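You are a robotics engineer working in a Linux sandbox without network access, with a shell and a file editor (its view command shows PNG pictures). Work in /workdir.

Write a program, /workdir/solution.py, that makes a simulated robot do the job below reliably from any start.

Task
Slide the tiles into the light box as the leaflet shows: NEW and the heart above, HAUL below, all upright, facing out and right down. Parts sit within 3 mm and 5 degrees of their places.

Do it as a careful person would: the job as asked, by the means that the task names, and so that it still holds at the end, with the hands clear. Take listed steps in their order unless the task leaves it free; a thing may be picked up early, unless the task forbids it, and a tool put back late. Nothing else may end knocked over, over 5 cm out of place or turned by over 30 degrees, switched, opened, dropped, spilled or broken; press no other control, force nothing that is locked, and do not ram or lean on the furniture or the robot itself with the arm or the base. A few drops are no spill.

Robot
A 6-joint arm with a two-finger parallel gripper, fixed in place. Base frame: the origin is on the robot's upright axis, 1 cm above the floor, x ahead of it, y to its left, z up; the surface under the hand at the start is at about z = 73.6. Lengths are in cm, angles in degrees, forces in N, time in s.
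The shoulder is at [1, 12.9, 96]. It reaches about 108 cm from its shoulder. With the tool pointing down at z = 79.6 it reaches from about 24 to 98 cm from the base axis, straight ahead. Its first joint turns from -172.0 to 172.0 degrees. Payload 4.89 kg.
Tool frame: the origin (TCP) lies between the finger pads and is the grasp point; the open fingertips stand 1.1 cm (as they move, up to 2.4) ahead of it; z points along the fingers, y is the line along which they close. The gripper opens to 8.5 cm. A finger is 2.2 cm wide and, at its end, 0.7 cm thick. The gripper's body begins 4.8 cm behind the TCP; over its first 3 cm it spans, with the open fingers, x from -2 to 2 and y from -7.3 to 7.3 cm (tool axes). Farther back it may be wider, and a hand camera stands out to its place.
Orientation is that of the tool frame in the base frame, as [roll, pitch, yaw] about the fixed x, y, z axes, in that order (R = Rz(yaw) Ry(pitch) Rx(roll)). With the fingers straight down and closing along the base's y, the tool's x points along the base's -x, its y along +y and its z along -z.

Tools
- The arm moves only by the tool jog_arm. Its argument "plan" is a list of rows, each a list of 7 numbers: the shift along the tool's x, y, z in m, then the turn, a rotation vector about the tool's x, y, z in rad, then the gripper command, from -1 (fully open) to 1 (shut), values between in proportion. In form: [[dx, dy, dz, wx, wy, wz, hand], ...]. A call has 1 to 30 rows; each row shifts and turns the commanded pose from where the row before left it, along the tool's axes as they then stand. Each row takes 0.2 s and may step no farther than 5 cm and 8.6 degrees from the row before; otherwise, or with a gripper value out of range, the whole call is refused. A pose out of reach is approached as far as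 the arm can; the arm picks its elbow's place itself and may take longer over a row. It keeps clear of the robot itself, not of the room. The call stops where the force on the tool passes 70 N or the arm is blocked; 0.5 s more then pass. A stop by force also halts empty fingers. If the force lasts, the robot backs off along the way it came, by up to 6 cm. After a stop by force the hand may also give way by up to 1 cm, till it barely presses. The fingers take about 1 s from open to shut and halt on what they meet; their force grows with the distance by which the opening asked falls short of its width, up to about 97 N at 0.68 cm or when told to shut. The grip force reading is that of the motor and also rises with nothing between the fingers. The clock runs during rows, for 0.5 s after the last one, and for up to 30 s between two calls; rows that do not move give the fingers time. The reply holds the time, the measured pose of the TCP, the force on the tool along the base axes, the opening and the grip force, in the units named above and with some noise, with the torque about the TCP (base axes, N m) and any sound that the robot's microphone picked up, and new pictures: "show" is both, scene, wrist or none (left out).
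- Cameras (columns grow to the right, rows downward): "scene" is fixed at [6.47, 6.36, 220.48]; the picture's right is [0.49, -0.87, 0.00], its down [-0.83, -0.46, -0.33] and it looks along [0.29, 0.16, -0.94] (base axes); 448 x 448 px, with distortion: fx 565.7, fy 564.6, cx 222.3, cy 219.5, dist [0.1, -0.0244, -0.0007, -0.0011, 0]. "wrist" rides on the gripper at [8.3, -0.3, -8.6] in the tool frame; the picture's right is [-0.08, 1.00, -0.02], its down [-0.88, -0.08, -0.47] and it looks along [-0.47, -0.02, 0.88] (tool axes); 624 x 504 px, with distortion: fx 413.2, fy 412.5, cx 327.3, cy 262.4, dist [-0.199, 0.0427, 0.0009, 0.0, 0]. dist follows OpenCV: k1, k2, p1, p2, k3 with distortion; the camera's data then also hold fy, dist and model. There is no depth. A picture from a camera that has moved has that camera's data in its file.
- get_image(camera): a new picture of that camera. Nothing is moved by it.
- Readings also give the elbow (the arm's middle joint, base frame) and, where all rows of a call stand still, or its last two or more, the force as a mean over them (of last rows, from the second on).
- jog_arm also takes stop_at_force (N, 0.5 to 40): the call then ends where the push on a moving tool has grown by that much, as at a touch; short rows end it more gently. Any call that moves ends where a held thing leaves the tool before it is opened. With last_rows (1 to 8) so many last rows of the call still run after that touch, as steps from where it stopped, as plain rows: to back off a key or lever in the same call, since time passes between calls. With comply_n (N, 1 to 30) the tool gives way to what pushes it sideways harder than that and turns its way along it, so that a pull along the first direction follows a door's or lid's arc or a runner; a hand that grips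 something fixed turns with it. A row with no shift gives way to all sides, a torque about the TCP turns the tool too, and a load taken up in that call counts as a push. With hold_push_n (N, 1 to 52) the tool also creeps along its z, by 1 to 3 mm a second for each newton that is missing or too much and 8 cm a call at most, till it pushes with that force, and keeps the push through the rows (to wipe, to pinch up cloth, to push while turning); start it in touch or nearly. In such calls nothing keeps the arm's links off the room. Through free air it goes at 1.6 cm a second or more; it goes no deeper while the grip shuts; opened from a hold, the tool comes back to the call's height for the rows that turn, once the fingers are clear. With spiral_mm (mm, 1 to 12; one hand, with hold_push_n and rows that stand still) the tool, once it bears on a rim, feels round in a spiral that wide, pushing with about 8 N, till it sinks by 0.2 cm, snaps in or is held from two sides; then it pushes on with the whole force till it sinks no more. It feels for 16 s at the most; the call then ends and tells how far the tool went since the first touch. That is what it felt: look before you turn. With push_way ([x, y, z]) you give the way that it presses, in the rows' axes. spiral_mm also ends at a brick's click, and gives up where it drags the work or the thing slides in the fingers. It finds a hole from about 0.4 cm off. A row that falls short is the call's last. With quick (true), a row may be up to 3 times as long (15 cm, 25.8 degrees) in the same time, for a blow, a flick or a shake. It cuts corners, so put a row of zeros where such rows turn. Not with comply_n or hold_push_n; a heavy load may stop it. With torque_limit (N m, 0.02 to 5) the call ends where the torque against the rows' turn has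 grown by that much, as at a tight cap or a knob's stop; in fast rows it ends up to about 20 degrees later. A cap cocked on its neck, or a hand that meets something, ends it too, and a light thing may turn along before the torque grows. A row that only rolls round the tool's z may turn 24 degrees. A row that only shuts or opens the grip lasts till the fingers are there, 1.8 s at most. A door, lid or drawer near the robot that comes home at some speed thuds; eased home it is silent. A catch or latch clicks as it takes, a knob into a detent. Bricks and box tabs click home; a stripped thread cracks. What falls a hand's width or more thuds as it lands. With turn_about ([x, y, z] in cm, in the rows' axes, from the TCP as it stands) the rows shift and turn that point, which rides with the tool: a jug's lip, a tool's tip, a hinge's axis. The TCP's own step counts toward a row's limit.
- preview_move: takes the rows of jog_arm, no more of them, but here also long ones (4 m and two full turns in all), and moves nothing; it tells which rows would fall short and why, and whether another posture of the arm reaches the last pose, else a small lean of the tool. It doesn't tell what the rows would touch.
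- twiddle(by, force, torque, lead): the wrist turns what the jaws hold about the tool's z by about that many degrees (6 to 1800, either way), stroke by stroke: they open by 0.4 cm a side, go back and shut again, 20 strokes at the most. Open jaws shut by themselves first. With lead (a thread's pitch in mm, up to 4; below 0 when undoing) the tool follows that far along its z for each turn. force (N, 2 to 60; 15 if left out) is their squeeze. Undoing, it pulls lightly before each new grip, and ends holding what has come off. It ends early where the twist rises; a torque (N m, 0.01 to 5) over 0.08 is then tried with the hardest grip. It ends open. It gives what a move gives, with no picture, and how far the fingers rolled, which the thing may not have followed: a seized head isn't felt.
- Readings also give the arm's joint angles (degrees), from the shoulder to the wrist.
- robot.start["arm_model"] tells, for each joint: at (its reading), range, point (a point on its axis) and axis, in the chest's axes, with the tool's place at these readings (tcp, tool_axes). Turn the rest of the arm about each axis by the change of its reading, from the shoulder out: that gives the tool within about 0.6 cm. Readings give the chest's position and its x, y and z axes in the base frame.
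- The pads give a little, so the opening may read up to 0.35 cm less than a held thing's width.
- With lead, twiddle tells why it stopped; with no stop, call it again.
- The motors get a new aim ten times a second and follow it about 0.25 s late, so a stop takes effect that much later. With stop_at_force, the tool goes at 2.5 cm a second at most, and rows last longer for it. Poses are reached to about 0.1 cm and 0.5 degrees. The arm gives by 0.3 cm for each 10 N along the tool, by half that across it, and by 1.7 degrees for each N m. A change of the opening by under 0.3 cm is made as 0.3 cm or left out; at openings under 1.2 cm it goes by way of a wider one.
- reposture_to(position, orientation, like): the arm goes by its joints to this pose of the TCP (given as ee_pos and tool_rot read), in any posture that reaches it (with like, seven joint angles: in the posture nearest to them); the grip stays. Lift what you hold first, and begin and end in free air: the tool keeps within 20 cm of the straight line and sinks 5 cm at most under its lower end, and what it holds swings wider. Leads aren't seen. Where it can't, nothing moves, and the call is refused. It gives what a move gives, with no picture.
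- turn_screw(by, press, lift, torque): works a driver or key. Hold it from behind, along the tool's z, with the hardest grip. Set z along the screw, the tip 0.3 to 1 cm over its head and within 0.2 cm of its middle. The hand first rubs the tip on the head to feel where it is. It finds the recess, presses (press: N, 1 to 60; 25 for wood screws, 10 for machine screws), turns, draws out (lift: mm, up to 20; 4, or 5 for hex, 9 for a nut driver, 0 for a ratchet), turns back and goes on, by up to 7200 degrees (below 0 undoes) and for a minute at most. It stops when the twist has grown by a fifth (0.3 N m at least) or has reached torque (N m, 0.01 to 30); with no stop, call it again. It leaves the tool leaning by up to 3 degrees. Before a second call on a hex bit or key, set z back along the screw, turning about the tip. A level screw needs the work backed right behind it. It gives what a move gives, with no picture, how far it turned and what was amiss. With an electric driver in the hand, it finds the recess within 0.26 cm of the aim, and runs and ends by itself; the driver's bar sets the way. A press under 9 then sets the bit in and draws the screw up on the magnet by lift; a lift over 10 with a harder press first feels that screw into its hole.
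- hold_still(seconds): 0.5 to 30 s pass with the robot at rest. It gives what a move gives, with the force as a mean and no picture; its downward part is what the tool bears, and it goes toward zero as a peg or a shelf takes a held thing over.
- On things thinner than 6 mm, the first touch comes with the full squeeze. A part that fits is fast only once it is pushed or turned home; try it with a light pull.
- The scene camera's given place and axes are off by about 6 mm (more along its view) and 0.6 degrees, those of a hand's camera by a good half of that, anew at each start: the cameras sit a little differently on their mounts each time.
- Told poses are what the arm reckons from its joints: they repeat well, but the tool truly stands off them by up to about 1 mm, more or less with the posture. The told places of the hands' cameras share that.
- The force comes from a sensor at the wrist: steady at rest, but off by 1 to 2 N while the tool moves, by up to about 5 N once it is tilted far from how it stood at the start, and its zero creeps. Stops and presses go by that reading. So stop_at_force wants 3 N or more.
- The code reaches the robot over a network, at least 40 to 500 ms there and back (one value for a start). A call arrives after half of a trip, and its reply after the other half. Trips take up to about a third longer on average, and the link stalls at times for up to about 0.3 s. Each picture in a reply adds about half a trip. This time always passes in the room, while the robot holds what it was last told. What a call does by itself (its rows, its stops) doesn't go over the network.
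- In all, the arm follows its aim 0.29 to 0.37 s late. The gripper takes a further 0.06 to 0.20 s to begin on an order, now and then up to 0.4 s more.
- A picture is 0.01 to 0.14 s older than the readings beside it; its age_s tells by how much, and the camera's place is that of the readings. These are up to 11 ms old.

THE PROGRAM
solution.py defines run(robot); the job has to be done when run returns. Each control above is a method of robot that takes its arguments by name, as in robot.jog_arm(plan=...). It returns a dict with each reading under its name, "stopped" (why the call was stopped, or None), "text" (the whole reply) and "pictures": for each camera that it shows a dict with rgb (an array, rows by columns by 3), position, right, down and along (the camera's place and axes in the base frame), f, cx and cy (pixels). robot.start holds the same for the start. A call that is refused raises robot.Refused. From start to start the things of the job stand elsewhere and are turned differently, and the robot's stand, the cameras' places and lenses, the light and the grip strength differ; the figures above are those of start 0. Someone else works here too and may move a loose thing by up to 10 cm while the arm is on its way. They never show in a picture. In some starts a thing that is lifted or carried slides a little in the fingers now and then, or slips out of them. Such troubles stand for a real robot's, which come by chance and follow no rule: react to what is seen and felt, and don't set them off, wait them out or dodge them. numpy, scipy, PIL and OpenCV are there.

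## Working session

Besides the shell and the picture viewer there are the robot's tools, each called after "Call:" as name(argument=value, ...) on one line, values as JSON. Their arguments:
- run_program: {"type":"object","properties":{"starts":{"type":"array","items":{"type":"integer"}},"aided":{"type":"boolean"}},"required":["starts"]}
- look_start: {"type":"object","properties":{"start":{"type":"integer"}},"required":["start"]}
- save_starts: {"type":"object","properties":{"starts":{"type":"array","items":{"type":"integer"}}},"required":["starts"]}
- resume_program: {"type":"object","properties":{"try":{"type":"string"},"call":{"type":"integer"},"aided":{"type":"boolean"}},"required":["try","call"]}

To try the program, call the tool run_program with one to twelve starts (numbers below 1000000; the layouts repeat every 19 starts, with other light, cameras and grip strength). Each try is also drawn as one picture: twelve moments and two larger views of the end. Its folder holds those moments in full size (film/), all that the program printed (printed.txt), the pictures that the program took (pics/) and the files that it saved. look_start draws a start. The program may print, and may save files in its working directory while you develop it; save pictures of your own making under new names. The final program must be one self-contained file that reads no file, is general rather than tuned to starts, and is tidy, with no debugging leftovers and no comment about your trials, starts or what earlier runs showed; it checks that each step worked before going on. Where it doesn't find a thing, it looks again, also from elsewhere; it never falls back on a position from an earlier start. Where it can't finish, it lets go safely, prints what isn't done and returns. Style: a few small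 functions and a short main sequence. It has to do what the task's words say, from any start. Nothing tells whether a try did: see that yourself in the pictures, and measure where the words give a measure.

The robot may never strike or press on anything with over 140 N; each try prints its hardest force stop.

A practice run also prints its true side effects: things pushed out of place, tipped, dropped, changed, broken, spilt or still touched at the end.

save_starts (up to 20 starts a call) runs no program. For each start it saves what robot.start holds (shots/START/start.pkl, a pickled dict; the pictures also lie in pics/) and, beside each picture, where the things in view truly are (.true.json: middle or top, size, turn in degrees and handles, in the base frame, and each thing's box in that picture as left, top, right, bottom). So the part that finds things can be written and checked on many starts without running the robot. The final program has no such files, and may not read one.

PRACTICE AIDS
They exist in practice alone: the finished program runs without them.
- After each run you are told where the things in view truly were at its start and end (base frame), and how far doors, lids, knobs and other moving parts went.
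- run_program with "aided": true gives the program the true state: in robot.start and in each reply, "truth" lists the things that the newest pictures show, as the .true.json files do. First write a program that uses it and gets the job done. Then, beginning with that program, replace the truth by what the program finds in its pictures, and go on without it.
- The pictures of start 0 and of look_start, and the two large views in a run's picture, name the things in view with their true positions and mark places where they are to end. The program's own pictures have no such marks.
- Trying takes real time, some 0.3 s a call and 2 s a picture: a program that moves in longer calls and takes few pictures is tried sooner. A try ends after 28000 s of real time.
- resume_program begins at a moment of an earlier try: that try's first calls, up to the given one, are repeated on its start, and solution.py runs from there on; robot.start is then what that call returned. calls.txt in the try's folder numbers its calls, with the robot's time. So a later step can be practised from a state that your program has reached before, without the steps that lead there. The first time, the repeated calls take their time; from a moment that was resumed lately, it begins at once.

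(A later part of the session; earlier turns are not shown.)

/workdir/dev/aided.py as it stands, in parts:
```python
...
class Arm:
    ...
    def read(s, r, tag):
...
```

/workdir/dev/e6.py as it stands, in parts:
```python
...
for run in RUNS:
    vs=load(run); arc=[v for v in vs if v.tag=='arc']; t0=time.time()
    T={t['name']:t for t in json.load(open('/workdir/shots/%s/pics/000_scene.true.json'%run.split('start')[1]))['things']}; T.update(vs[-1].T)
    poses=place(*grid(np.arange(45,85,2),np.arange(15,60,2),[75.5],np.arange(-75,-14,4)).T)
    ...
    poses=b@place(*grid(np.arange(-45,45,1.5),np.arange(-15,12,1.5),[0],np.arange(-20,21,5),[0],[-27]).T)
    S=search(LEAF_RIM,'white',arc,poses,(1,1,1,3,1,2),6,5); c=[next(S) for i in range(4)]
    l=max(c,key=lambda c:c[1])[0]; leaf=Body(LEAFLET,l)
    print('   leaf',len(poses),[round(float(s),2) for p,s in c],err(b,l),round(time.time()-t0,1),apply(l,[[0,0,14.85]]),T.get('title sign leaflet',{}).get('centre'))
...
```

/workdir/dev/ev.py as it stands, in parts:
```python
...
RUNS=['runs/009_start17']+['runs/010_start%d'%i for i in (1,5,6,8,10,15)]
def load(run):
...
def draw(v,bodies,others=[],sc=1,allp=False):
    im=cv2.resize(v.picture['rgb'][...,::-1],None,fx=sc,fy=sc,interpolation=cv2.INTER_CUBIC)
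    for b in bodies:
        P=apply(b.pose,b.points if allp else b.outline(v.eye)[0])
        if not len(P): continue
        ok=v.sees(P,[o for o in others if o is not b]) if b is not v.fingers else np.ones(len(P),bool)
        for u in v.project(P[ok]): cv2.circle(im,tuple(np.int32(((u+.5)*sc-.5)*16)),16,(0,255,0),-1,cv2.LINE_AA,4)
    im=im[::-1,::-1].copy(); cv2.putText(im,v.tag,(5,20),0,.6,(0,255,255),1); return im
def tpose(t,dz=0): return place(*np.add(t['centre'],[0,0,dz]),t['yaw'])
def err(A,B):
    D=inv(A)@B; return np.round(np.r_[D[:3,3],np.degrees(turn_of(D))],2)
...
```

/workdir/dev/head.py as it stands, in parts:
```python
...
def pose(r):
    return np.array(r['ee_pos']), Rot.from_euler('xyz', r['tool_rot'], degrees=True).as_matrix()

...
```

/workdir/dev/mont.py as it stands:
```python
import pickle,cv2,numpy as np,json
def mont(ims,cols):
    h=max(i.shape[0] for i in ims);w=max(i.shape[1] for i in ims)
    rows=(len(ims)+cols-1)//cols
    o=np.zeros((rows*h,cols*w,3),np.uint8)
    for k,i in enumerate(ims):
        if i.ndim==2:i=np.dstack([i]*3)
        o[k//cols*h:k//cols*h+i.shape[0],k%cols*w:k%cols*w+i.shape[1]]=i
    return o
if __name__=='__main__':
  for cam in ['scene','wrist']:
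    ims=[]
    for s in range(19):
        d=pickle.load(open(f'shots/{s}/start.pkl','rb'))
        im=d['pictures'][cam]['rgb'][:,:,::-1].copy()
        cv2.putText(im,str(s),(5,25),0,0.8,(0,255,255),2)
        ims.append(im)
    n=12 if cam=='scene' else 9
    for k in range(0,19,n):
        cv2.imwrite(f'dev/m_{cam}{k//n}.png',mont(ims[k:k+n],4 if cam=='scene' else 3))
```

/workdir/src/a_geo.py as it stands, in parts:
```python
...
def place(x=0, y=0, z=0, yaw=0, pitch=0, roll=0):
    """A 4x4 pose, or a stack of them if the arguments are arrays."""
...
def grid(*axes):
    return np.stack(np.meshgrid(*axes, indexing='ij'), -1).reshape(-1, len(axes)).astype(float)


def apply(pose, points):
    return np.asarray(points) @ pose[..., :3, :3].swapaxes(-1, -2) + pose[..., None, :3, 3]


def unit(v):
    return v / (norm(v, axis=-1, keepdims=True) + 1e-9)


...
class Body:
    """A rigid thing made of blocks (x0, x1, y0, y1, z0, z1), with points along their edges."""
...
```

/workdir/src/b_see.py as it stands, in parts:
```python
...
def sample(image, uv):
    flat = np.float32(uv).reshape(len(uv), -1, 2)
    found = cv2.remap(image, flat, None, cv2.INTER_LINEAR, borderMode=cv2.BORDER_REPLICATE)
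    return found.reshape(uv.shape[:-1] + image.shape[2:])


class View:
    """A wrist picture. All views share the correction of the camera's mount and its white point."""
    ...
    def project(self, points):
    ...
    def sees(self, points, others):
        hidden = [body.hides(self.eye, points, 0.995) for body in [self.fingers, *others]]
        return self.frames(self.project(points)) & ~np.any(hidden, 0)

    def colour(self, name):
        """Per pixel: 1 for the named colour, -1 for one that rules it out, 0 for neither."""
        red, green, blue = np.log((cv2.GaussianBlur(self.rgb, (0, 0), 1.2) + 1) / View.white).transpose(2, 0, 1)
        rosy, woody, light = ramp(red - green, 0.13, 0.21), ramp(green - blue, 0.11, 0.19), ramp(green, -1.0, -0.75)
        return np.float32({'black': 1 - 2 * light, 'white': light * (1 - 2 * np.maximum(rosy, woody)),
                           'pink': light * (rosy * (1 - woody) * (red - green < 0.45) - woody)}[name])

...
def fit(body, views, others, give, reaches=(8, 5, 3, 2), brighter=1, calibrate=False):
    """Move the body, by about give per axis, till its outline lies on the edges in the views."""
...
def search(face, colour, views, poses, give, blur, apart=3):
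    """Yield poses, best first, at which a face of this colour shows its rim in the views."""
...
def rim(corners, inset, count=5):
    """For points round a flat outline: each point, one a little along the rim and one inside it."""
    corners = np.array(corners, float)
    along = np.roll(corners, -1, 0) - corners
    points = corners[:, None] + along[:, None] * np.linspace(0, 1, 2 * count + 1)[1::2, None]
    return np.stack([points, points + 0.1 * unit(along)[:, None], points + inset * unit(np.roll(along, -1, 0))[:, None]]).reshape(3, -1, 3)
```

View /workdir/dev/a.png

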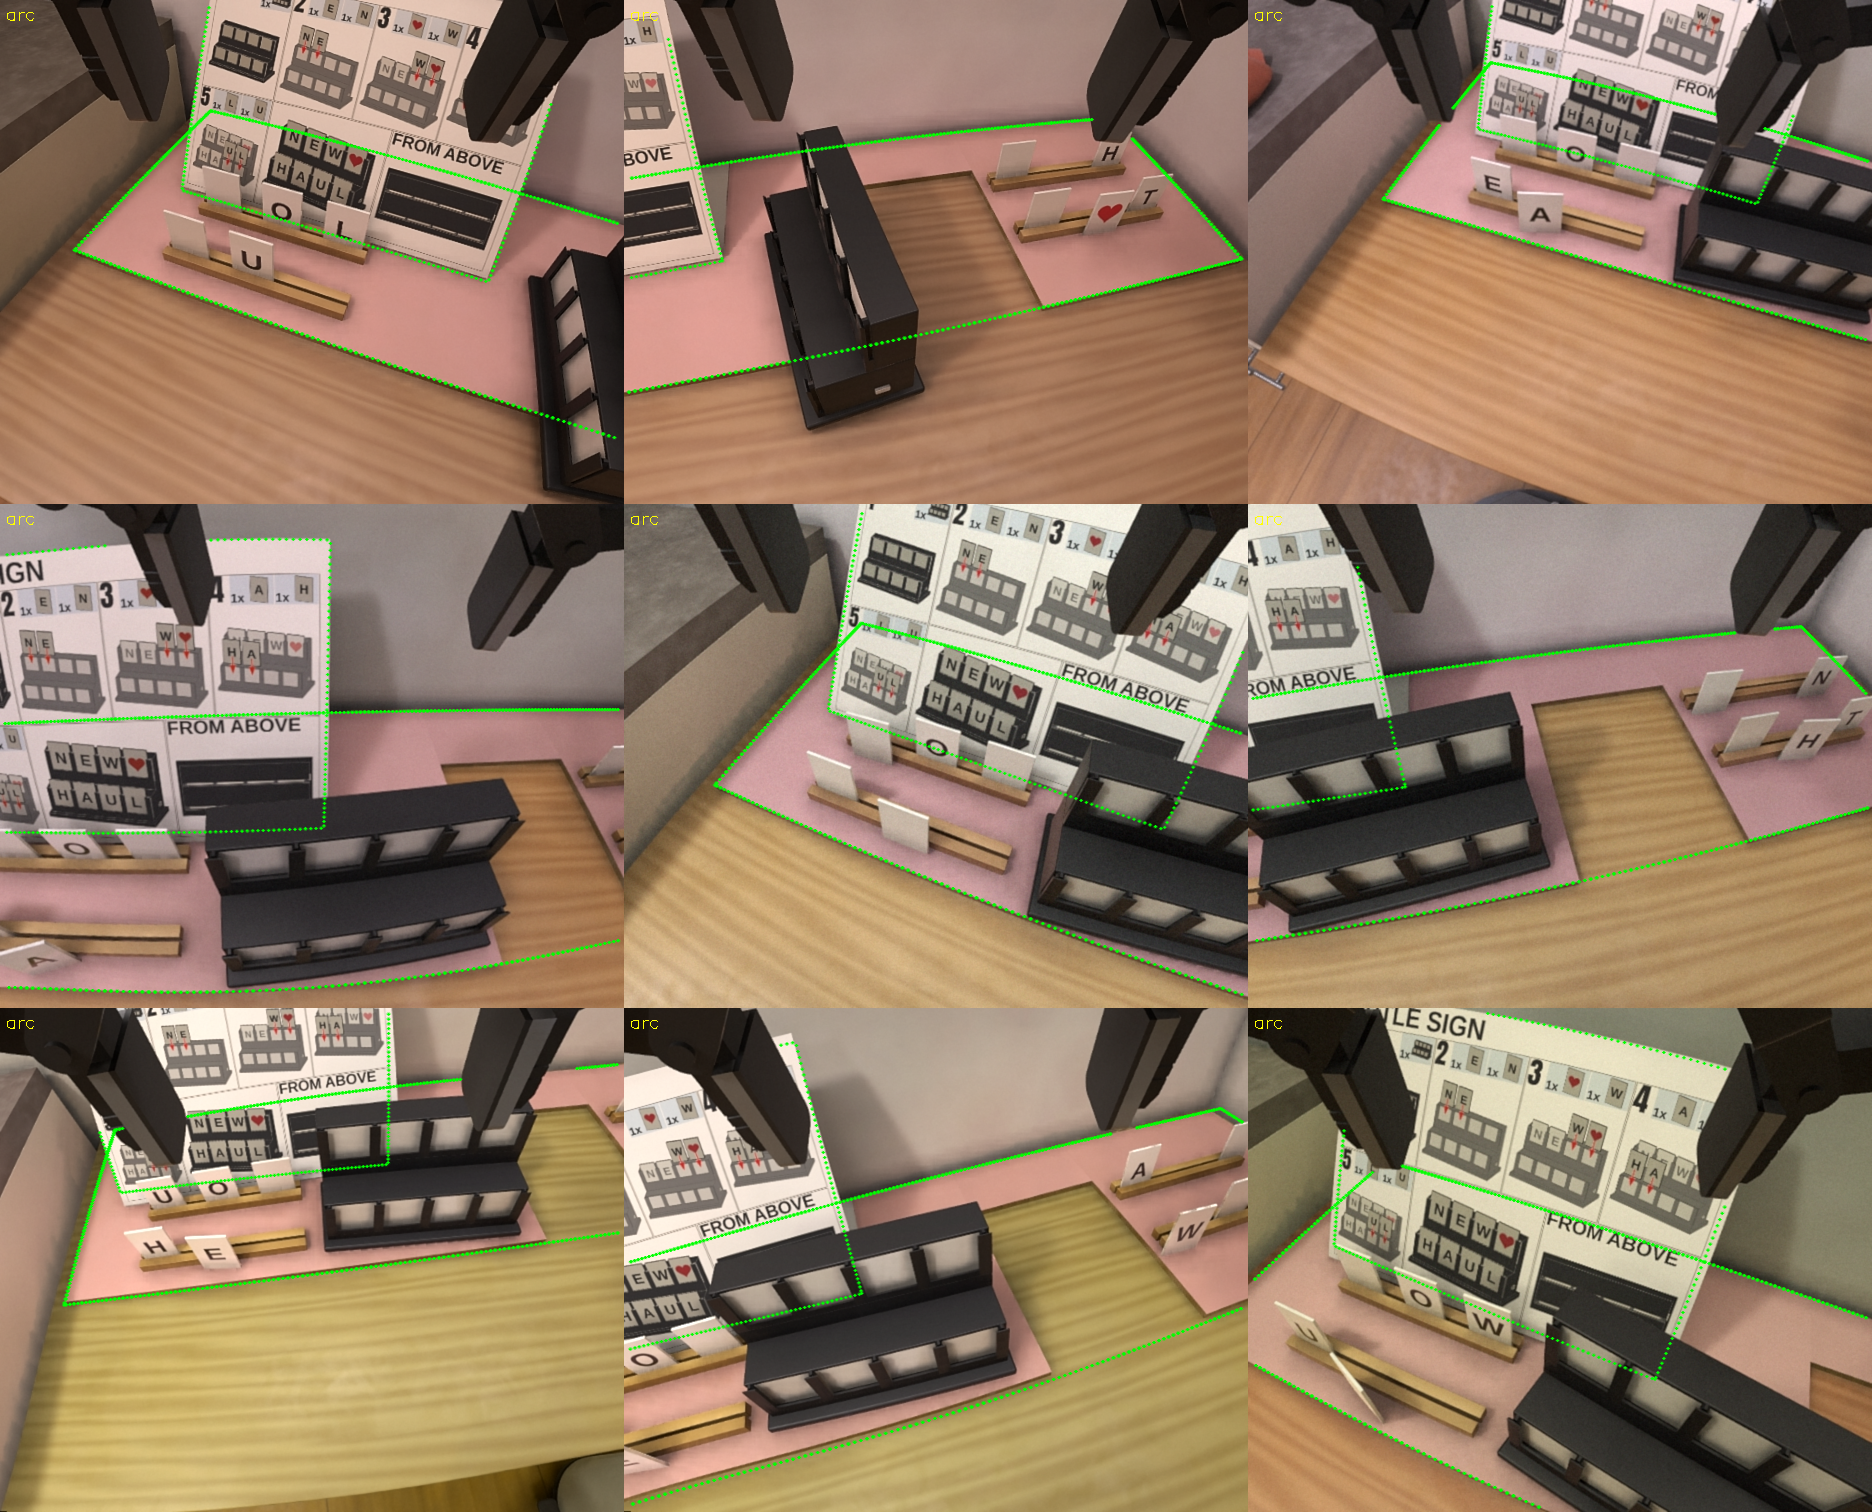

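```bash
cd /workdir && python3 - <<'EOF'
s=open('dev/e6.py').read()
s=s.replace("t0=time.time()\n","t0=time.time(); View.mount=cal[run][0]\n",1).replace("(1,1,1,3,1,2),6,5)","(1,1,0,0,0,0),6,5)").replace("leaf=Body(LEAFLET,l)","leaf=Body(LEAFLET,l); fit(leaf,[v for v in vs if v.tag in ('arc','box','front')],[box],(1,1,1,2,1,1),(16,10,6,4)); l=leaf.pose")
open('dev/e6.py','w').write(s)
EOF
python3 dev/e6.py; cat > dev/e7.py <<'EOF'
from ev import *
cal=pickle.load(open('/workdir/dev/cal.pkl','rb')); room=pickle.load(open('/workdir/dev/room.pkl','rb'))
TILE_RIM = rim([(-2.5, 0, -3.6), (2.5, 0, -3.6), (2.5, 0, 3.6), (-2.5, 0, 3.6)], 0.8)
TILE_RIM = TILE_RIM[:, TILE_RIM[0,:,2]>-2.5]
out={}
for run in RUNS:
    vs=load(run); t0=time.time(); View.mount=cal[run][0]; box=Body(BOX,cal[run][1]); b,l=room[run]; leaf=Body(LEAFLET,l)
    use=[v for v in vs if v.tag in ('arc','front','box')]
    P=apply(b,grid(np.arange(-60,60,.8),np.arange(-35,17,.8),[3.6]))
    sc=np.zeros(len(P))
    for v in use:
        uv=v.project(P+(0,0,2.6)); sc+=v.sees(P+(0,0,2.6),[box,leaf])*sample(v.colour('white'),uv)
    P=P[sc>.5]
    poses=np.concatenate([place(*P.T,yaw) for yaw in range(0,180,15)])
    T={n:tpose(t) for n,t in use[-1].T.items() if 'tile' in n}
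    print(run,len(poses),len(T)); tiles=[]
    for k,(p,s) in zip(range(16),search(TILE_RIM,'white',use,poses,(.4,.4,.15,6,0,0),2.5,2.5)):
        t=Body(TILE,p,.4); o=fit(t,use,[box,leaf]+tiles,(.5,.5,.3,5,0,0),(5,3,2)); o=np.concatenate(o); q=np.mean(abs(o)<1.3)
        n=min(T,key=lambda n:norm(T[n][:3,3]-p[:3,3])); tp=T[n]
        if tp[:3,0]@p[:3,0]<0: tp=tp@place(yaw=180)
        print('  %.3f %.2f %d'%(s,q,len(o)),n[:8],err(tp,p)[[0,1,2,5]],err(tp,t.pose)[[0,1,2,5]])
        if k<10: tiles.append(t)
    out[run]=[t.pose for t in tiles]
    print(time.time()-t0)
pickle.dump(out,open('/workdir/dev/tiles.pkl','wb'))
EOF
python3 dev/e7.py
```

```text
runs/009_start17 7360 [0.13, 0.13, 0.05] [63.34 52.28 75.47] -42.0 0.8
   fit [63.67 53.42 74.35] -41.9 z true 74.5 [63.8, 53.4, 74.7]
   leaf 9720 [0.21, 0.17, 0.09, 0.06] [-29.96  -2.42   0.67 -30.16  -0.     0.02] 2.9 [[44.72 77.17 87.86]] [46.2, 78.8, 87.7]
runs/010_start1 7360 [0.11, 0.11, 0.06] [66.1  23.88 75.62] -50.2 0.8
   fit [66.23 24.55 74.8 ] -50.6 z true 74.9 [66.1, 24.6, 75.1]
   leaf 9720 [0.17, 0.09, 0.1, 0.12] [-29.97  -2.46   0.91 -30.54  -0.22  -0.12] 2.8 [[51.13 50.99 88.5 ]] [52.7, 52.4, 88.2]
runs/010_start5 7360 [0.13, 0.13, 0.05] [61.66 43.94 75.79] -41.4 0.8
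   fit [61.57 44.89 74.98] -41.6 z true 75.1 [61.6, 44.9, 75.4]
   leaf 9720 [0.16, 0.1, 0.13, 0.06] [-30.    -2.4    0.69 -30.22  -0.12  -0.05] 2.8 [[42.48 68.62 88.5 ]] [44.1, 70.3, 88.4]
runs/010_start6 7360 [0.14, 0.08, 0.08] [66.6  38.52 76.5 ] -45.3 0.9
   fit [66.63 39.95 75.92] -45.4 z true 76.0 [66.6, 40.0, 76.3]
   leaf 9720 [0.13, 0.08, 0.07, 0.09] [-30.06  -2.38   0.62 -30.07  -0.08  -0.12] 2.9 [[49.14 64.93 89.39]] [50.7, 66.5, 89.3]
runs/010_start8 7360 [0.13, 0.13, 0.08] [48.77 46.17 76.  ] -41.5 0.8
   fit [48.97 47.01 75.13] -41.4 z true 75.3 [48.9, 47.0, 75.5]
   leaf 9720 [0.14, 0.07, 0.11, 0.06] [-30.41  -1.46   0.95 -26.95   1.73  -0.61] 2.7 [[29.99 70.76 89.3 ]] [31.2, 72.3, 88.5]
runs/010_start10 7360 [0.14, 0.13, 0.06] [68.   45.27 75.33] -43.3 0.8
   fit [67.48 47.13 74.81] -43.4 z true 74.8 [67.5, 47.2, 75.0]
   leaf 9720 [0.09, 0.07, 0.06, 0.08] [-30.    -0.6    1.38 -29.61   0.35   2.83] 2.8 [[50.23 72.69 89.11]] [50.7, 73.1, 88.1]
runs/010_start15 7360 [0.13, 0.13, 0.13] [59.93 41.49 77.  ] -39.3 0.8
   fit [60.   42.23 76.27] -39.1 z true 76.4 [59.9, 42.3, 76.6]
   leaf 9720 [0.16, 0.09, 0.1, 0.14] [-30.02  -2.37   0.57 -30.06  -0.04   0.02] 2.7 [[39.87 65.09 89.7 ]] [41.1, 66.8, 89.7]
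runs/009_start17 28380 10
  0.343 0.69 121 letter n [ -2.46  -5.01  -0.87 -75.29] [ -2.42  -5.38  -1.36 -79.03]
  0.335 0.74 108 letter l [ -2.18  -5.88   0.32 -85.39] [ -2.32  -6.24  -0.02 -88.85]
  0.302 0.39 161 letter l [-16.42  -6.68  -0.35 -82.57] [-16.22  -6.85  -0.87 -76.76]
  0.351 0.55 53 letter n [  8.2   -6.17  -0.28 -73.15] [  8.05  -5.84  -1.15 -75.56]
  0.362 0.83 350 letter o [0.07 0.08 0.   0.64] [ 0.07  0.09 -0.1  -0.82]
  0.349 1.00 18 letter n [  8.67  -8.07   0.35 -74.46] [  8.4   -7.52  -0.15 -74.39]
  0.342 0.81 378 letter l [ 0.05 -0.01 -0.07 -1.93] [ 0.07 -0.03 -0.13 -0.3 ]
  0.308 1.00 37 letter o [-1.64 -5.1   0.17 -6.72] [-1.77 -5.66 -0.69 -9.25]
  0.308 0.79 315 letter n [ 0.1   0.05 -0.06  0.42] [ 0.06  0.04 -0.09 -0.98]
  0.298 0.40 341 letter l [-17.79  -7.13  -0.31 -86.5 ] [-17.73  -7.16   0.17 -90.76]
  0.342 0.78 350 letter u [ 0.07  0.04  0.11 -0.42] [ 0.09 -0.01 -0.13 -0.1 ]
  0.291 1.00 32 letter l [ 3.75 -5.17 -0.31 -8.06] [ 3.52 -5.61 -1.   -9.96]
  0.224 0.74 570 letter w [ 0.08 -0.08 -0.21  1.73] [ 0.12  0.01 -0.07  0.9 ]
  0.270 0.00 17 letter n [ 10.42 -14.23  -0.61 -75.78] [ 10.42 -14.23  -0.61 -75.78]
  0.304 0.89 455 heart ti [ 0.19  0.01 -0.   -0.18] [ 0.12  0.   -0.11  0.92]
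  0.255 0.38 132 letter n [ 16.06 -22.01   0.51 -59.6 ] [ 16.16 -23.21  -1.63 -54.58]
8.5694100856781
runs/010_start1 25728 10
  0.417 0.85 420 letter a [-0.06 -0.02 -0.3   0.4 ] [-0.07  0.   -0.13 -0.19]
  0.412 0.82 411 letter o [-0.07 -0.12 -0.05  0.09] [-0.1  -0.08 -0.05 -0.6 ]
  0.347 0.12 49 letter w [ 10.2  -11.1   -0.15 -68.08] [ 10.2  -11.1   -0.15 -68.08]
  0.325 0.19 48 letter w [ 14.27 -21.65   0.42 -66.27] [ 14.27 -21.65   0.42 -66.27]
  0.385 0.91 202 letter l [-0.11  0.09  0.12 -1.61] [-0.13  0.05  0.04 -0.28]
  0.342 nan 0 letter w [  8.43  -6.73  -0.14 -68.01] [  8.78  -7.54  -1.79 -69.69]
  0.337 0.80 410 letter h [-0.04 -0.12 -0.19 -0.01] [-0.07 -0.07 -0.03  0.08]
  0.323 0.04 45 letter w [ 11.63 -14.9    0.17 -68.52] [ 11.63 -14.9    0.17 -68.52]
  0.305 0.63 136 letter w [ -2.52  -4.85  -0.69 -71.36] [ -2.4   -5.2   -1.22 -74.94]
  0.306 0.73 364 letter w [ 0.05 -0.2  -0.23 -1.24] [-0.06 -0.03 -0.07 -0.86]
  0.326 0.76 135 letter h [ 2.47  6.4   0.41 88.87] [ 2.61  6.25  0.3  89.  ]
  0.330 1.00 13 letter o [-1.81 -5.72 -0.3  -6.58] [-1.92 -5.78 -0.69 -6.53]
  0.264 0.82 189 letter t [-0.18 -0.01 -0.05  1.4 ] [-0.08  0.11  0.11  0.81]
  0.235 0.81 73 letter h [-11.47  10.41  -0.17   2.79] [-11.47  10.41  -0.17   2.79]
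  0.301 0.75 349 letter e [ 0.   -0.12 -0.14  0.11] [-0.07  0.04 -0.03 -3.2 ]
  0.270 0.42 169 letter w [  7.18  -4.01   0.07 -69.34] [  6.97  -3.52  -0.66 -68.56]
5.3448805809021
runs/010_start5 26916 10
  0.405 0.68 401 letter o [ 0.09  0.08 -0.12  0.3 ] [ 0.07  0.09 -0.06  0.01]
  0.360 0.95 264 letter h [ 0.09  0.03 -0.08 -1.06] [0.08 0.1  0.04 0.39]
  0.368 0.80 396 letter a [ 0.1   0.09 -0.01  0.38] [ 0.08  0.12 -0.08  0.23]
  0.350 1.00 43 letter o [-1.6  -5.63 -0.43 -8.68] [-1.74 -5.64 -0.67 -9.56]
  0.427 0.90 469 heart ti [-0.02  0.12 -0.06  0.46] [-0.    0.09 -0.07  0.27]
  0.367 0.94 264 letter e [ 0.13  0.01 -0.11 -0.14] [ 0.1   0.07 -0.01  0.06]
  0.347 0.77 264 letter u [0.15 0.05 0.06 0.63] [ 0.11  0.06 -0.04  0.88]
  0.312 0.51 144 letter w [ -2.01  -6.86  -0.86 -76.05] [ -2.39  -7.09  -0.35 -87.74]
  0.366 0.87 343 letter w [ 0.06  0.19 -0.24 -1.12] [ 0.01  0.22  0.03 -2.49]
  0.291 0.49 57 letter w [  8.29  -8.52  -0.16 -73.86] [  8.23  -8.82  -0.86 -79.91]
  0.291 0.93 264 letter n [0.15 0.2  0.09 1.11] [0.09 0.1  0.03 0.8 ]
  0.284 0.78 215 letter t [0.19 0.13 0.07 0.91] [0.16 0.13 0.02 1.16]
  0.321 1.00 50 letter a [ 3.71 -5.44 -0.77 -7.83] [ 3.53 -5.35 -0.93 -8.58]
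  0.260 0.67 114 letter a [ -1.87  -6.01   0.46 -82.3 ] [ -1.94  -6.     0.25 -77.5 ]
  0.304 0.86 42 letter w [  0.71  -8.66   0.41 -15.34] [  0.41  -8.62   0.48 -25.72]
  0.238 0.53 139 letter o [  3.85  -2.21   0.37 -61.61] [  3.77  -2.07   0.23 -59.79]
5.960165023803711
runs/010_start6 27108 10
  0.452 0.76 473 letter o [ 0.03  0.04  0.11 -1.1 ] [-0.04  0.01 -0.08 -1.39]
  0.398 0.78 429 heart ti [-0.08  0.04 -0.05  0.79] [-0.05  0.01 -0.07 -1.05]
  0.350 0.90 264 letter w [-0.07  0.03 -0.05  0.64] [-0.04 -0.01 -0.05 -0.28]
  0.341 0.75 383 letter u [ 0.06 -0.06 -0.07 -0.93] [-0.02  0.01 -0.1  -2.19]
  0.339 0.62 42 letter u [  8.29  -6.94   0.03 -67.01] [  8.29  -6.97  -0.92 -69.15]
  0.299 1.00 57 letter o [-1.64 -5.72 -0.35 -7.08] [-1.97 -5.67 -0.66 -9.79]
  0.281 0.85 292 letter a [ 0.01  0.2   0.23 -0.08] [-0.03  0.07 -0.03 -0.41]
  0.297 0.84 194 letter t [-0.08 -0.18 -0.21 -1.95] [ 0.06  0.03 -0.02 -0.21]
  0.286 0.38 24 letter u [ 12.28 -17.2    0.65 -60.79] [ 12.28 -17.2    0.65 -60.79]
  0.270 0.00 2 letter u [ 12.51 -17.64  -0.07 -63.6 ] [ 12.51 -17.64  -0.07 -63.6 ]
  0.290 0.23 101 heart ti [-20.98   9.82  -0.05  -4.38] [-20.98   9.82  -0.05  -4.38]
  0.301 0.06 16 letter u [ 10.18 -12.05   0.78 -67.78] [ 10.18 -12.05   0.78 -67.78]
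  0.251 0.60 220 letter o [  3.21  -2.26   0.2  -73.39] [  3.03  -2.31   0.21 -72.47]
  0.264 0.87 235 letter l [-0.   -0.05 -0.08 -1.25] [ 0.03  0.1   0.05 -0.49]
  0.332 0.75 361 letter h [ 0.03  0.03 -0.06 -0.37] [ 0.03  0.06 -0.03 -2.49]
  0.282 0.76 42 heart ti [ -1.48  -7.24   0.34 -68.68] [ -1.31  -7.21  -0.08 -55.98]
5.967474937438965
runs/010_start8 18504 10
  0.369 0.92 276 heart ti [-0.    0.03 -0.1  -0.27] [ 0.03  0.01 -0.19 -0.29]
  0.392 0.72 272 letter o [ 0.04 -0.1  -0.06 -0.42] [ 0.04 -0.01 -0.06 -2.31]
  0.360 0.72 292 letter w [-0.02  0.03  0.01 -2.77] [-0.03  0.03 -0.12 -1.1 ]
  0.314 0.70 264 letter e [ 0.04 -0.07 -0.06 -0.91] [ 0.05 -0.02 -0.08 -2.25]
  0.305 0.99 85 letter o [-1.73 -5.61 -0.34 -7.07] [-1.8  -5.67 -0.62 -7.84]
  0.394 0.92 294 letter a [ 0.08  0.01 -0.13 -0.04] [ 0.02 -0.   -0.11  0.27]
  0.284 0.69 83 letter e [ -2.18  -5.96  -0.74 -69.22] [ -2.07  -6.31  -1.15 -74.28]
  0.268 0.77 264 letter t [-0.07 -0.16 -0.39 -1.13] [ 0.07  0.03 -0.14 -0.26]
  0.267 0.48 75 letter e [  8.31  -6.46  -0.62 -62.82] [  8.37  -6.61  -1.17 -63.27]
  0.269 0.54 116 letter e [ -2.66  -4.36  -0.47 -70.69] [ -2.74  -4.61  -0.22 -75.12]
  0.217 0.76 323 letter h [ 0.04  0.08 -0.14 -0.26] [ 0.06  0.09 -0.1  -0.04]
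  0.220 0.21 14 letter e [ 10.97 -13.17  -0.72 -65.35] [ 10.97 -13.17  -0.72 -65.35]
  0.253 0.75 280 letter n [ 0.09  0.07 -0.21 -0.22] [ 0.07  0.07 -0.09  0.1 ]
  0.269 1.00 52 letter w [ 3.47 -5.58 -0.88 -9.17] [ 3.39 -5.52 -0.98 -8.19]
  0.256 0.68 108 letter w [ -1.06  -6.18   0.4  -61.18] [ -1.34  -5.75   0.15 -58.99]
  0.191 0.76 264 letter l [-0.04  0.11 -0.17 -0.65] [ 0.05  0.19 -0.07  0.01]
5.187878370285034
runs/010_start10 23724 10
  0.379 0.79 388 letter o [ 0.05  0.11  0.09 -0.37] [ 0.04  0.04 -0.02 -1.45]
  0.373 0.92 399 letter n [ 0.02  0.07  0.01 -2.47] [ 0.04  0.05  0.06 -1.2 ]
  0.410 0.90 409 heart ti [-0.04  0.05 -0.06  0.59] [ 0.03  0.02 -0.01 -0.39]
  0.296 0.48 209 letter n [ -1.6   -8.84   0.14 -79.81] [ -1.64  -8.78   0.07 -79.63]
  0.316 0.79 334 letter a [ 0.09  0.01 -0.12 -0.21] [-0.01  0.17  0.09 -3.1 ]
  0.318 0.53 180 letter a [ -2.46  -4.9   -0.86 -67.85] [ -2.44  -5.04  -0.92 -70.44]
  0.312 0.85 203 letter o [-1.89 -5.58 -0.3  -6.74] [-1.81 -5.5  -0.42 -7.05]
  0.315 0.94 266 letter h [ 0.05  0.1  -0.08  0.05] [0.03 0.08 0.04 0.17]
  0.290 0.82 264 letter e [ 0.06  0.02  0.08 -0.33] [0.07 0.06 0.03 0.09]
  0.283 0.89 122 letter o [ 0.9  -5.8  -0.07 -8.71] [ 0.94 -5.73 -0.19 -7.58]
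  0.292 0.54 172 letter a [ -2.91  -4.1   -0.17 -65.37] [ -2.85  -4.49  -0.11 -67.9 ]
  0.311 0.69 172 letter o [-4.4  -5.5  -0.71 -7.88] [-4.53 -5.27 -0.76 -5.12]
  0.272 0.89 264 letter l [0.05 0.04 0.01 0.45] [0.07 0.06 0.08 0.15]
  0.243 0.62 74 letter n [-16.21   5.74  -0.13   7.91] [-16.21   5.74  -0.13   7.91]
  0.266 0.46 172 letter n [ -1.9   -8.43  -0.23 -78.29] [ -2.22  -8.62  -0.83 -89.  ]
  0.241 0.30 73 letter n [-10.32   6.63  -0.19   7.41] [-10.32   6.63  -0.19   7.41]
5.8896708488464355
runs/010_start15 21024 10
  0.439 0.76 350 letter o [-0.07 -0.11  0.01 -0.75] [-0.11 -0.09 -0.11 -1.75]
  0.397 0.77 312 letter e [-0.07 -0.06 -0.07 -0.83] [-0.08 -0.05 -0.13 -0.43]
  0.361 0.73 278 letter n [-0.02 -0.19 -0.16 -0.32] [-0.08 -0.08 -0.09 -1.94]
  0.337 1.00 47 letter o [-1.85 -5.77 -0.46 -7.46] [-1.96 -5.76 -0.65 -8.38]
  0.292 0.64 108 letter n [ -2.87  -6.2   -0.05 -82.54] [ -2.54  -6.32   0.23 -77.84]
  0.326 1.00 37 letter e [ 3.42 -5.47 -0.62 -8.32] [ 3.36 -5.58 -0.97 -9.35]
  0.295 0.65 49 letter e [ -2.41  -7.27   0.39 -86.41] [ -2.63  -7.38   0.5  -90.13]
  0.302 0.73 264 letter w [-0.16 -0.04 -0.11 -0.08] [-0.18  0.01 -0.1   0.27]
  0.270 0.73 22 letter n [  8.26  -7.24  -0.06 -73.51] [  8.42  -7.73  -1.08 -74.43]
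  0.326 0.93 266 letter l [-0.13 -0.05 -0.28 -0.15] [-0.09  0.05 -0.    1.11]
  0.347 0.75 264 heart ti [ 0.01 -0.17 -0.33  0.08] [-0.03 -0.06 -0.07 -1.63]
  0.274 0.52 149 letter n [ -2.36  -3.11   0.21 -86.98] [ -2.56  -2.84   0.42 -86.59]
  0.320 0.94 319 letter a [-0.05 -0.02 -0.14  0.89] [-0.1   0.05 -0.11  0.33]
  0.207 0.41 171 letter e [18.3   7.67  0.33 82.46] [18.02  7.94  0.3  87.26]
  0.353 0.71 311 letter h [-0.07 -0.12 -0.26 -1.09] [-0.05 -0.1  -0.17 -0.38]
  0.229 0.84 264 letter u [-0.15 -0.03 -0.13  0.12] [-0.06  0.13 -0.07  0.48]
5.491214752197266
numpy/_core/fromnumeric.py:3860: RuntimeWarning: Mean of empty slice.
  return _methods._mean(a, axis=axis, dtype=dtype,
numpy/_core/_methods.py:144: RuntimeWarning: invalid value encountered in scalar divide
  ret = ret.dtype.type(ret / rcount)
```

```bash
cd /workdir && cat > dev/e8.py <<'EOF'
from ev import *
import collections
cal=pickle.load(open('/workdir/dev/cal.pkl','rb')); room=pickle.load(open('/workdir/dev/room.pkl','rb'))
G=collections.defaultdict(list)
F=grid(np.arange(4,-4.01,-.05),[-.15],np.arange(-3,3.01,.05))[:,::-1]
for run in RUNS:
    vs=load(run); View.mount=cal[run][0]; box=Body(BOX,cal[run][1]); b,l=room[run]; leaf=Body(LEAFLET,l); slab=Body([(-60,60,-20,20,0,1.5)],b,9)
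    use=[v for v in vs if v.tag in ('arc','front','box','back')]
    T={n:Body(TILE,tpose(t),.4) for n,t in use[-1].T.items() if 'tile' in n}
    for n,t in T.items():
        oth=[box,leaf]+[o for o in T.values() if o is not t]; p=t.pose
        o=np.concatenate(fit(t,use,oth+[slab],(.5,.5,.3,5,0,0),(5,3,2)))
        if run==RUNS[3] or run==RUNS[1]: print(n,err(p,t.pose),np.mean(abs(o)<1.3).round(2))
        for v in use:
            d=v.eye-t.pose[:3,3]; q=-unit(d)@t.pose[:3,1]/norm(d)
            if q>.011 and v.sees(apply(t.pose,grid([-1.5,0,1.5],[-.2],[-1.5,0,1.5])),oth).all():
                G[n].append((q,sample(np.float32(v.picture['rgb']),v.project(apply(t.pose,F)).reshape(161,121,2))/View.white*220))
ims=[]
for k in range(4):
  for n,g in sorted(G.items()):
    g.sort(key=lambda g:-g[0])
    im=np.mean([a for q,a in g[:10]],0) if k==0 else g[[0,0,len(g)//2,-1][k]][1]
    im=np.uint8(np.clip(im,0,255))[...,::-1].copy()
    if k==0: im[80,::3]=im[::3,60]=(0,255,0)
    ims.append(cv2.resize(im,None,fx=1.5,fy=1.5))
pickle.dump(dict(G),open('/workdir/dev/glyphs.pkl','wb'))
cv2.imwrite('/workdir/dev/a.png',mont(ims,10))
for n,g in sorted(G.items()):
    im=np.mean([a for q,a in g[:6]],0)[40:121,20:101,1]; m=im<(np.median(im[[0,-1]])+im.min())/2; y,x=np.nonzero(m); print(n,len(g),(x.min()-40)/20,(x.max()-40)/20,(40-y.max())/20,(40-y.min())/20)
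EOF
python3 dev/e8.py
```

```text
letter n tile [-0.06 -0.04 -0.06  0.    0.    0.33] 0.91
letter e tile [ 0.02 -0.   -0.08  0.    0.   -3.08] 0.9
letter w tile [-0.05 -0.04 -0.08  0.    0.   -0.27] 0.84
heart tile [ 0.12  0.02 -0.04  0.    0.    0.02] 0.99
letter h tile [-0.06 -0.07 -0.02  0.    0.    0.12] 0.96
letter a tile [ 0.07 -0.01 -0.1   0.    0.   -0.35] 0.89
letter u tile [-0.08  0.02 -0.06  0.    0.    0.13] 0.95
letter l tile [ 0.11 -0.05 -0.05  0.    0.   -0.42] 0.98
letter o tile [ 0.09  0.09 -0.05  0.    0.   -0.58] 0.95
letter t tile [ 0.11 -0.05 -0.05  0.    0.    0.25] 0.91
letter n tile [ 0.03 -0.03 -0.1   0.    0.   -0.88] 0.91
letter e tile [ 0.04 -0.05 -0.1   0.    0.    0.1 ] 0.94
letter w tile [ 0.06  0.02 -0.08  0.    0.   -0.38] 0.95
heart tile [-0.06 -0.04 -0.11  0.    0.   -0.3 ] 0.91
letter h tile [-0.03 -0.02 -0.09  0.    0.   -1.48] 0.89
letter a tile [ 0.07 -0.01 -0.1   0.    0.   -0.63] 0.97
letter u tile [ 0.02  0.01 -0.1   0.    0.   -1.72] 0.87
letter l tile [-0.04 -0.01 -0.09  0.    0.   -0.74] 0.96
letter o tile [ 0.04  0.02 -0.1   0.    0.   -1.02] 0.9
letter t tile [-0.02  0.02 -0.09  0.    0.   -0.57] 0.96
heart tile 6 -1.7 1.75 -1.45 1.6
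letter a tile 7 -1.1 1.15 -1.3 1.2
letter e tile 8 -0.95 1.05 -1.25 1.25
letter h tile 9 -1.05 1.1 -1.25 1.25
letter l tile 9 -0.85 1.0 -1.3 1.2
letter n tile 17 -1.05 1.05 -1.25 1.2
letter o tile 24 -1.2 1.3 -1.35 1.2
letter t tile 7 -1.0 1.05 -1.25 1.2
letter u tile 7 -1.05 1.1 -1.35 1.2
letter w tile 6 -1.65 1.65 -1.3 1.2
```

View /workdir/dev/a.png

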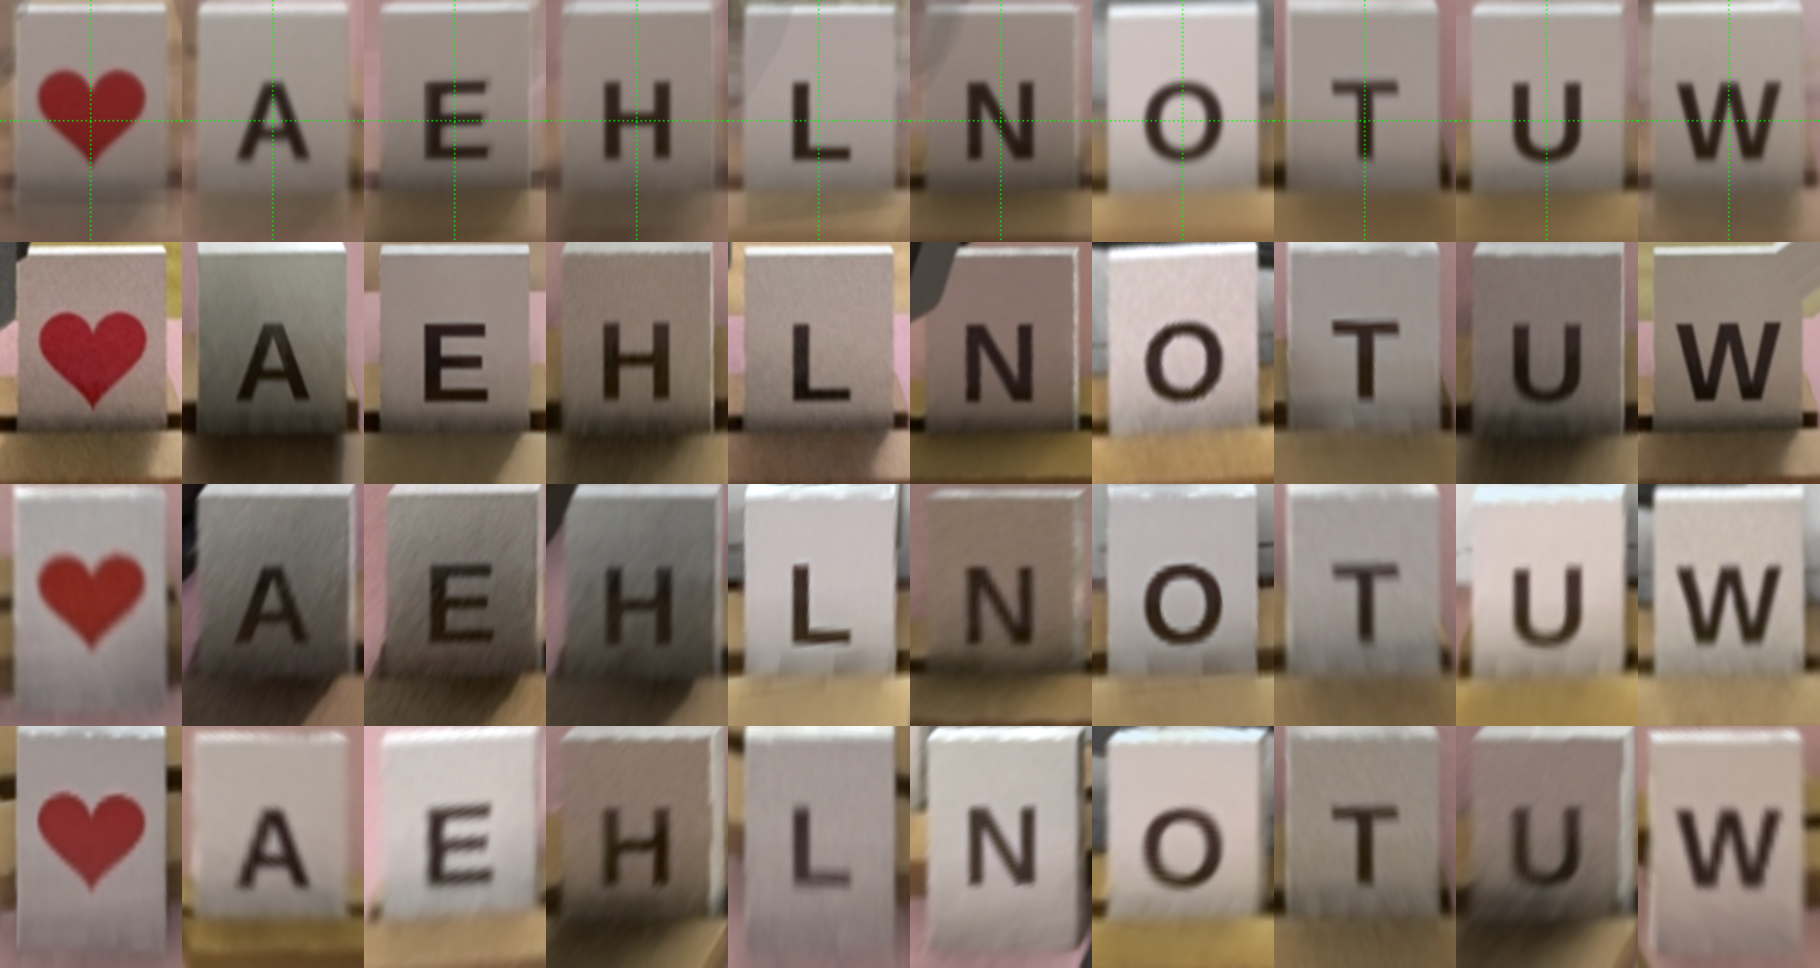

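```bash
cd /workdir && ls runs/010_start5 runs/010_start5/film && python3 - <<'EOF'
import cv2,glob,sys
sys.path.insert(0,'dev')
from mont import mont
f=sorted(glob.glob('runs/010_start5/film/*.png')+glob.glob('runs/010_start5/film/*.jpg'))
ims=[cv2.imread(x) for x in f]
print([i.shape for i in ims])
cv2.imwrite('dev/a.png',mont([cv2.resize(i,None,fx=640/i.shape[1],fy=640/i.shape[1]) for i in ims[1:7]],3))
EOF
```

```text
runs/010_start5:
calls.txt
film
film.png
log.pkl
pics
printed.txt
solution.py

runs/010_start5/film:
00_0s.png
01_25s.png
02_46s.png
03_74s.png
04_98s.png
05_123s.png
06_147s.png
07_187s.png
08_237s.png
09_297s.png
10_353s.png
11_410s.png
[(400, 640, 3), (400, 640, 3), (400, 640, 3), (400, 640, 3), (400, 640, 3), (400, 640, 3), (400, 640, 3), (400, 640, 3), (400, 640, 3), (400, 640, 3), (400, 640, 3), (400, 640, 3)]
```

View /workdir/dev/a.png

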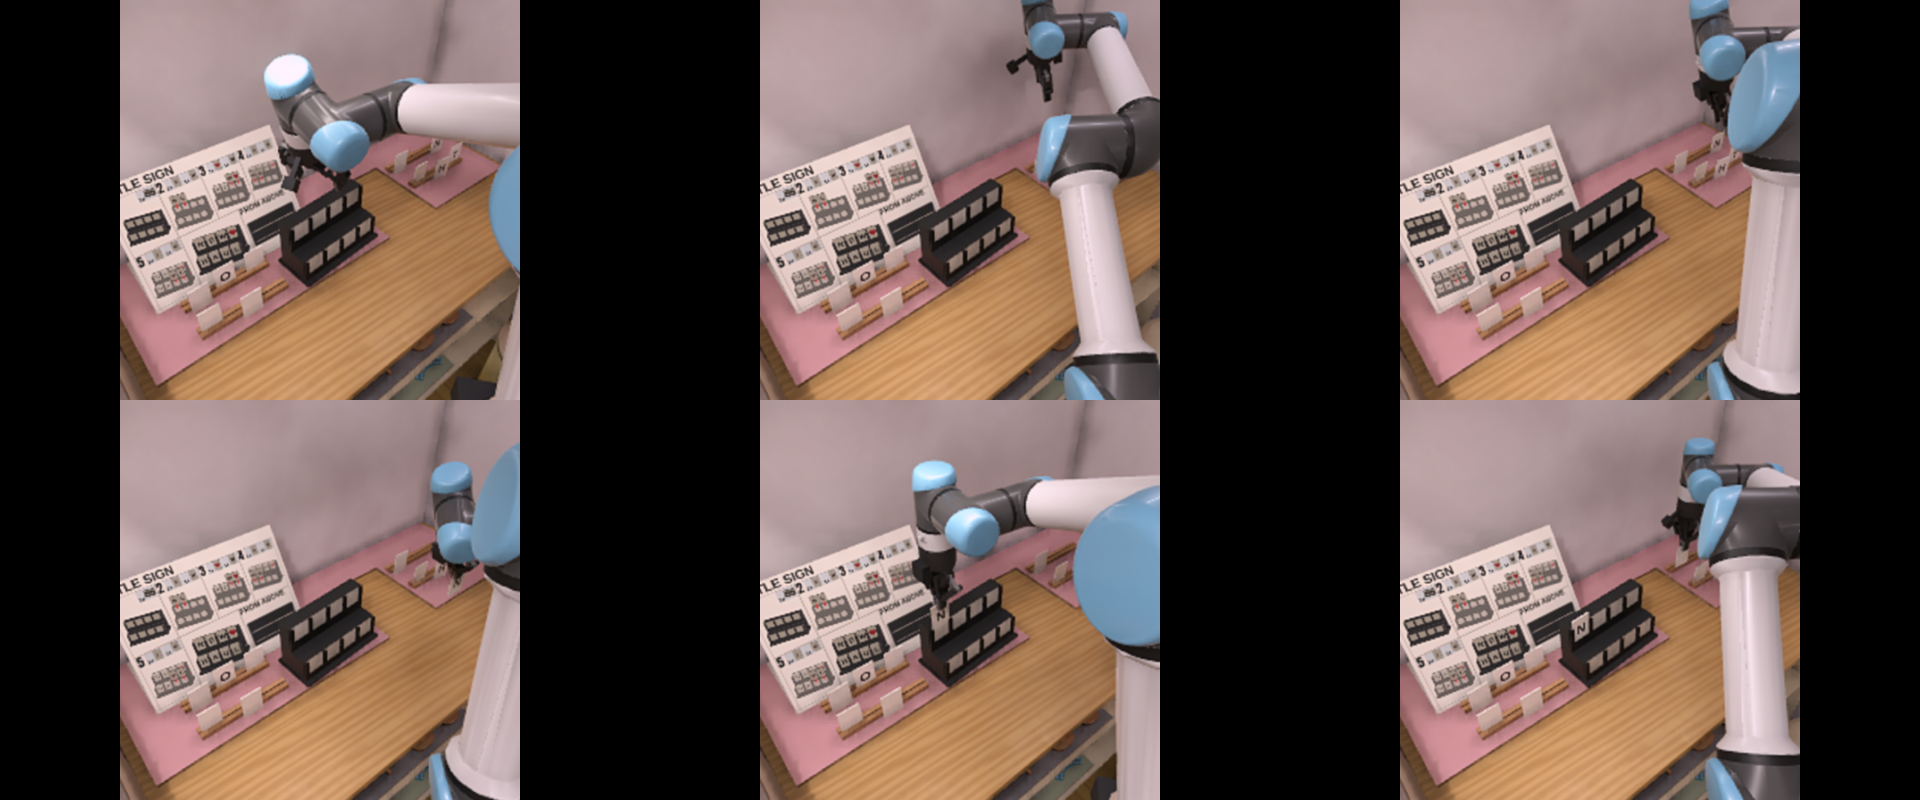

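```bash
cd /workdir && cat > dev/e9.py <<'EOF'
from ev import *
import json
cal=pickle.load(open('/workdir/dev/cal.pkl','rb')); room=pickle.load(open('/workdir/dev/room.pkl','rb'))
ims=[]
for run in RUNS[:6]:
    vs=load(run); View.mount=cal[run][0]; b,l=room[run]
    v=[v for v in vs if v.tag=='arc'][0]
    ims.append(draw(v,[Body([(-100,-62,-41,17,-.9,20)],b,2)],allp=True))
    seen={}
    for v in vs:
        for t in v.r.get('truth',[]):
            if 'tile' not in t['name'] and 'flap' not in t['name'] and t['name'] not in seen:
                seen[t['name']]=1; c=t.get('centre',t.get('top'))
                if run in RUNS[:2]: print(t['name'],apply(inv(b),[c]) if c else t,t.get('size'))
for run in RUNS[:3]:
    vs=load(run); b,l=room[run]; v=View(vs[0].r['pictures']['scene'],vs[0].fingers); v.tag='scene'
    ims.append(cv2.resize(draw(v,[Body([(-100,-62,-41,17,-.9,20),(-60,58,-41,18,-1,-.9),(-60,58,-8,18,68,70)],b,2)],allp=True)[::-1,::-1],(504,504)))
cv2.imwrite('/workdir/dev/a.png',mont(ims,3))
EOF
python3 dev/e9.py
```

```text
light box [[  3.35 -11.93   7.25]] [25.3, 11.6, 14.6]
pink backdrop board [[0.11 0.07 0.35]] [115.0, 35.0, 2.3]
title sign leaflet [[-29.95   7.24  13.35]] [42.0, 19.3, 26.5]
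lipstick box [[-42.03 -12.85  74.55]] [8.2, 2.5, 2.5]
sample board [[-47.9   -1.05  73.05]] [21.4, 35.3, 0.6]
light box [[ -7.24 -10.79   7.4 ]] [25.3, 11.6, 14.6]
title sign leaflet [[-30.11   7.2   13.4 ]] [42.0, 19.3, 26.5]
pink backdrop board [[-0.12 -0.07  0.3 ]] [115.0, 35.0, 2.3]
carton leaflet [[ 44.33 -10.68 -21.  ]] [42.0, 19.3, 26.5]
pair of orange shorts [[-80.43 -24.47  19.  ]] None
grey backdrop board [[-14.06 -10.11 -33.4 ]] [84.0, 54.0, 1.9]
```

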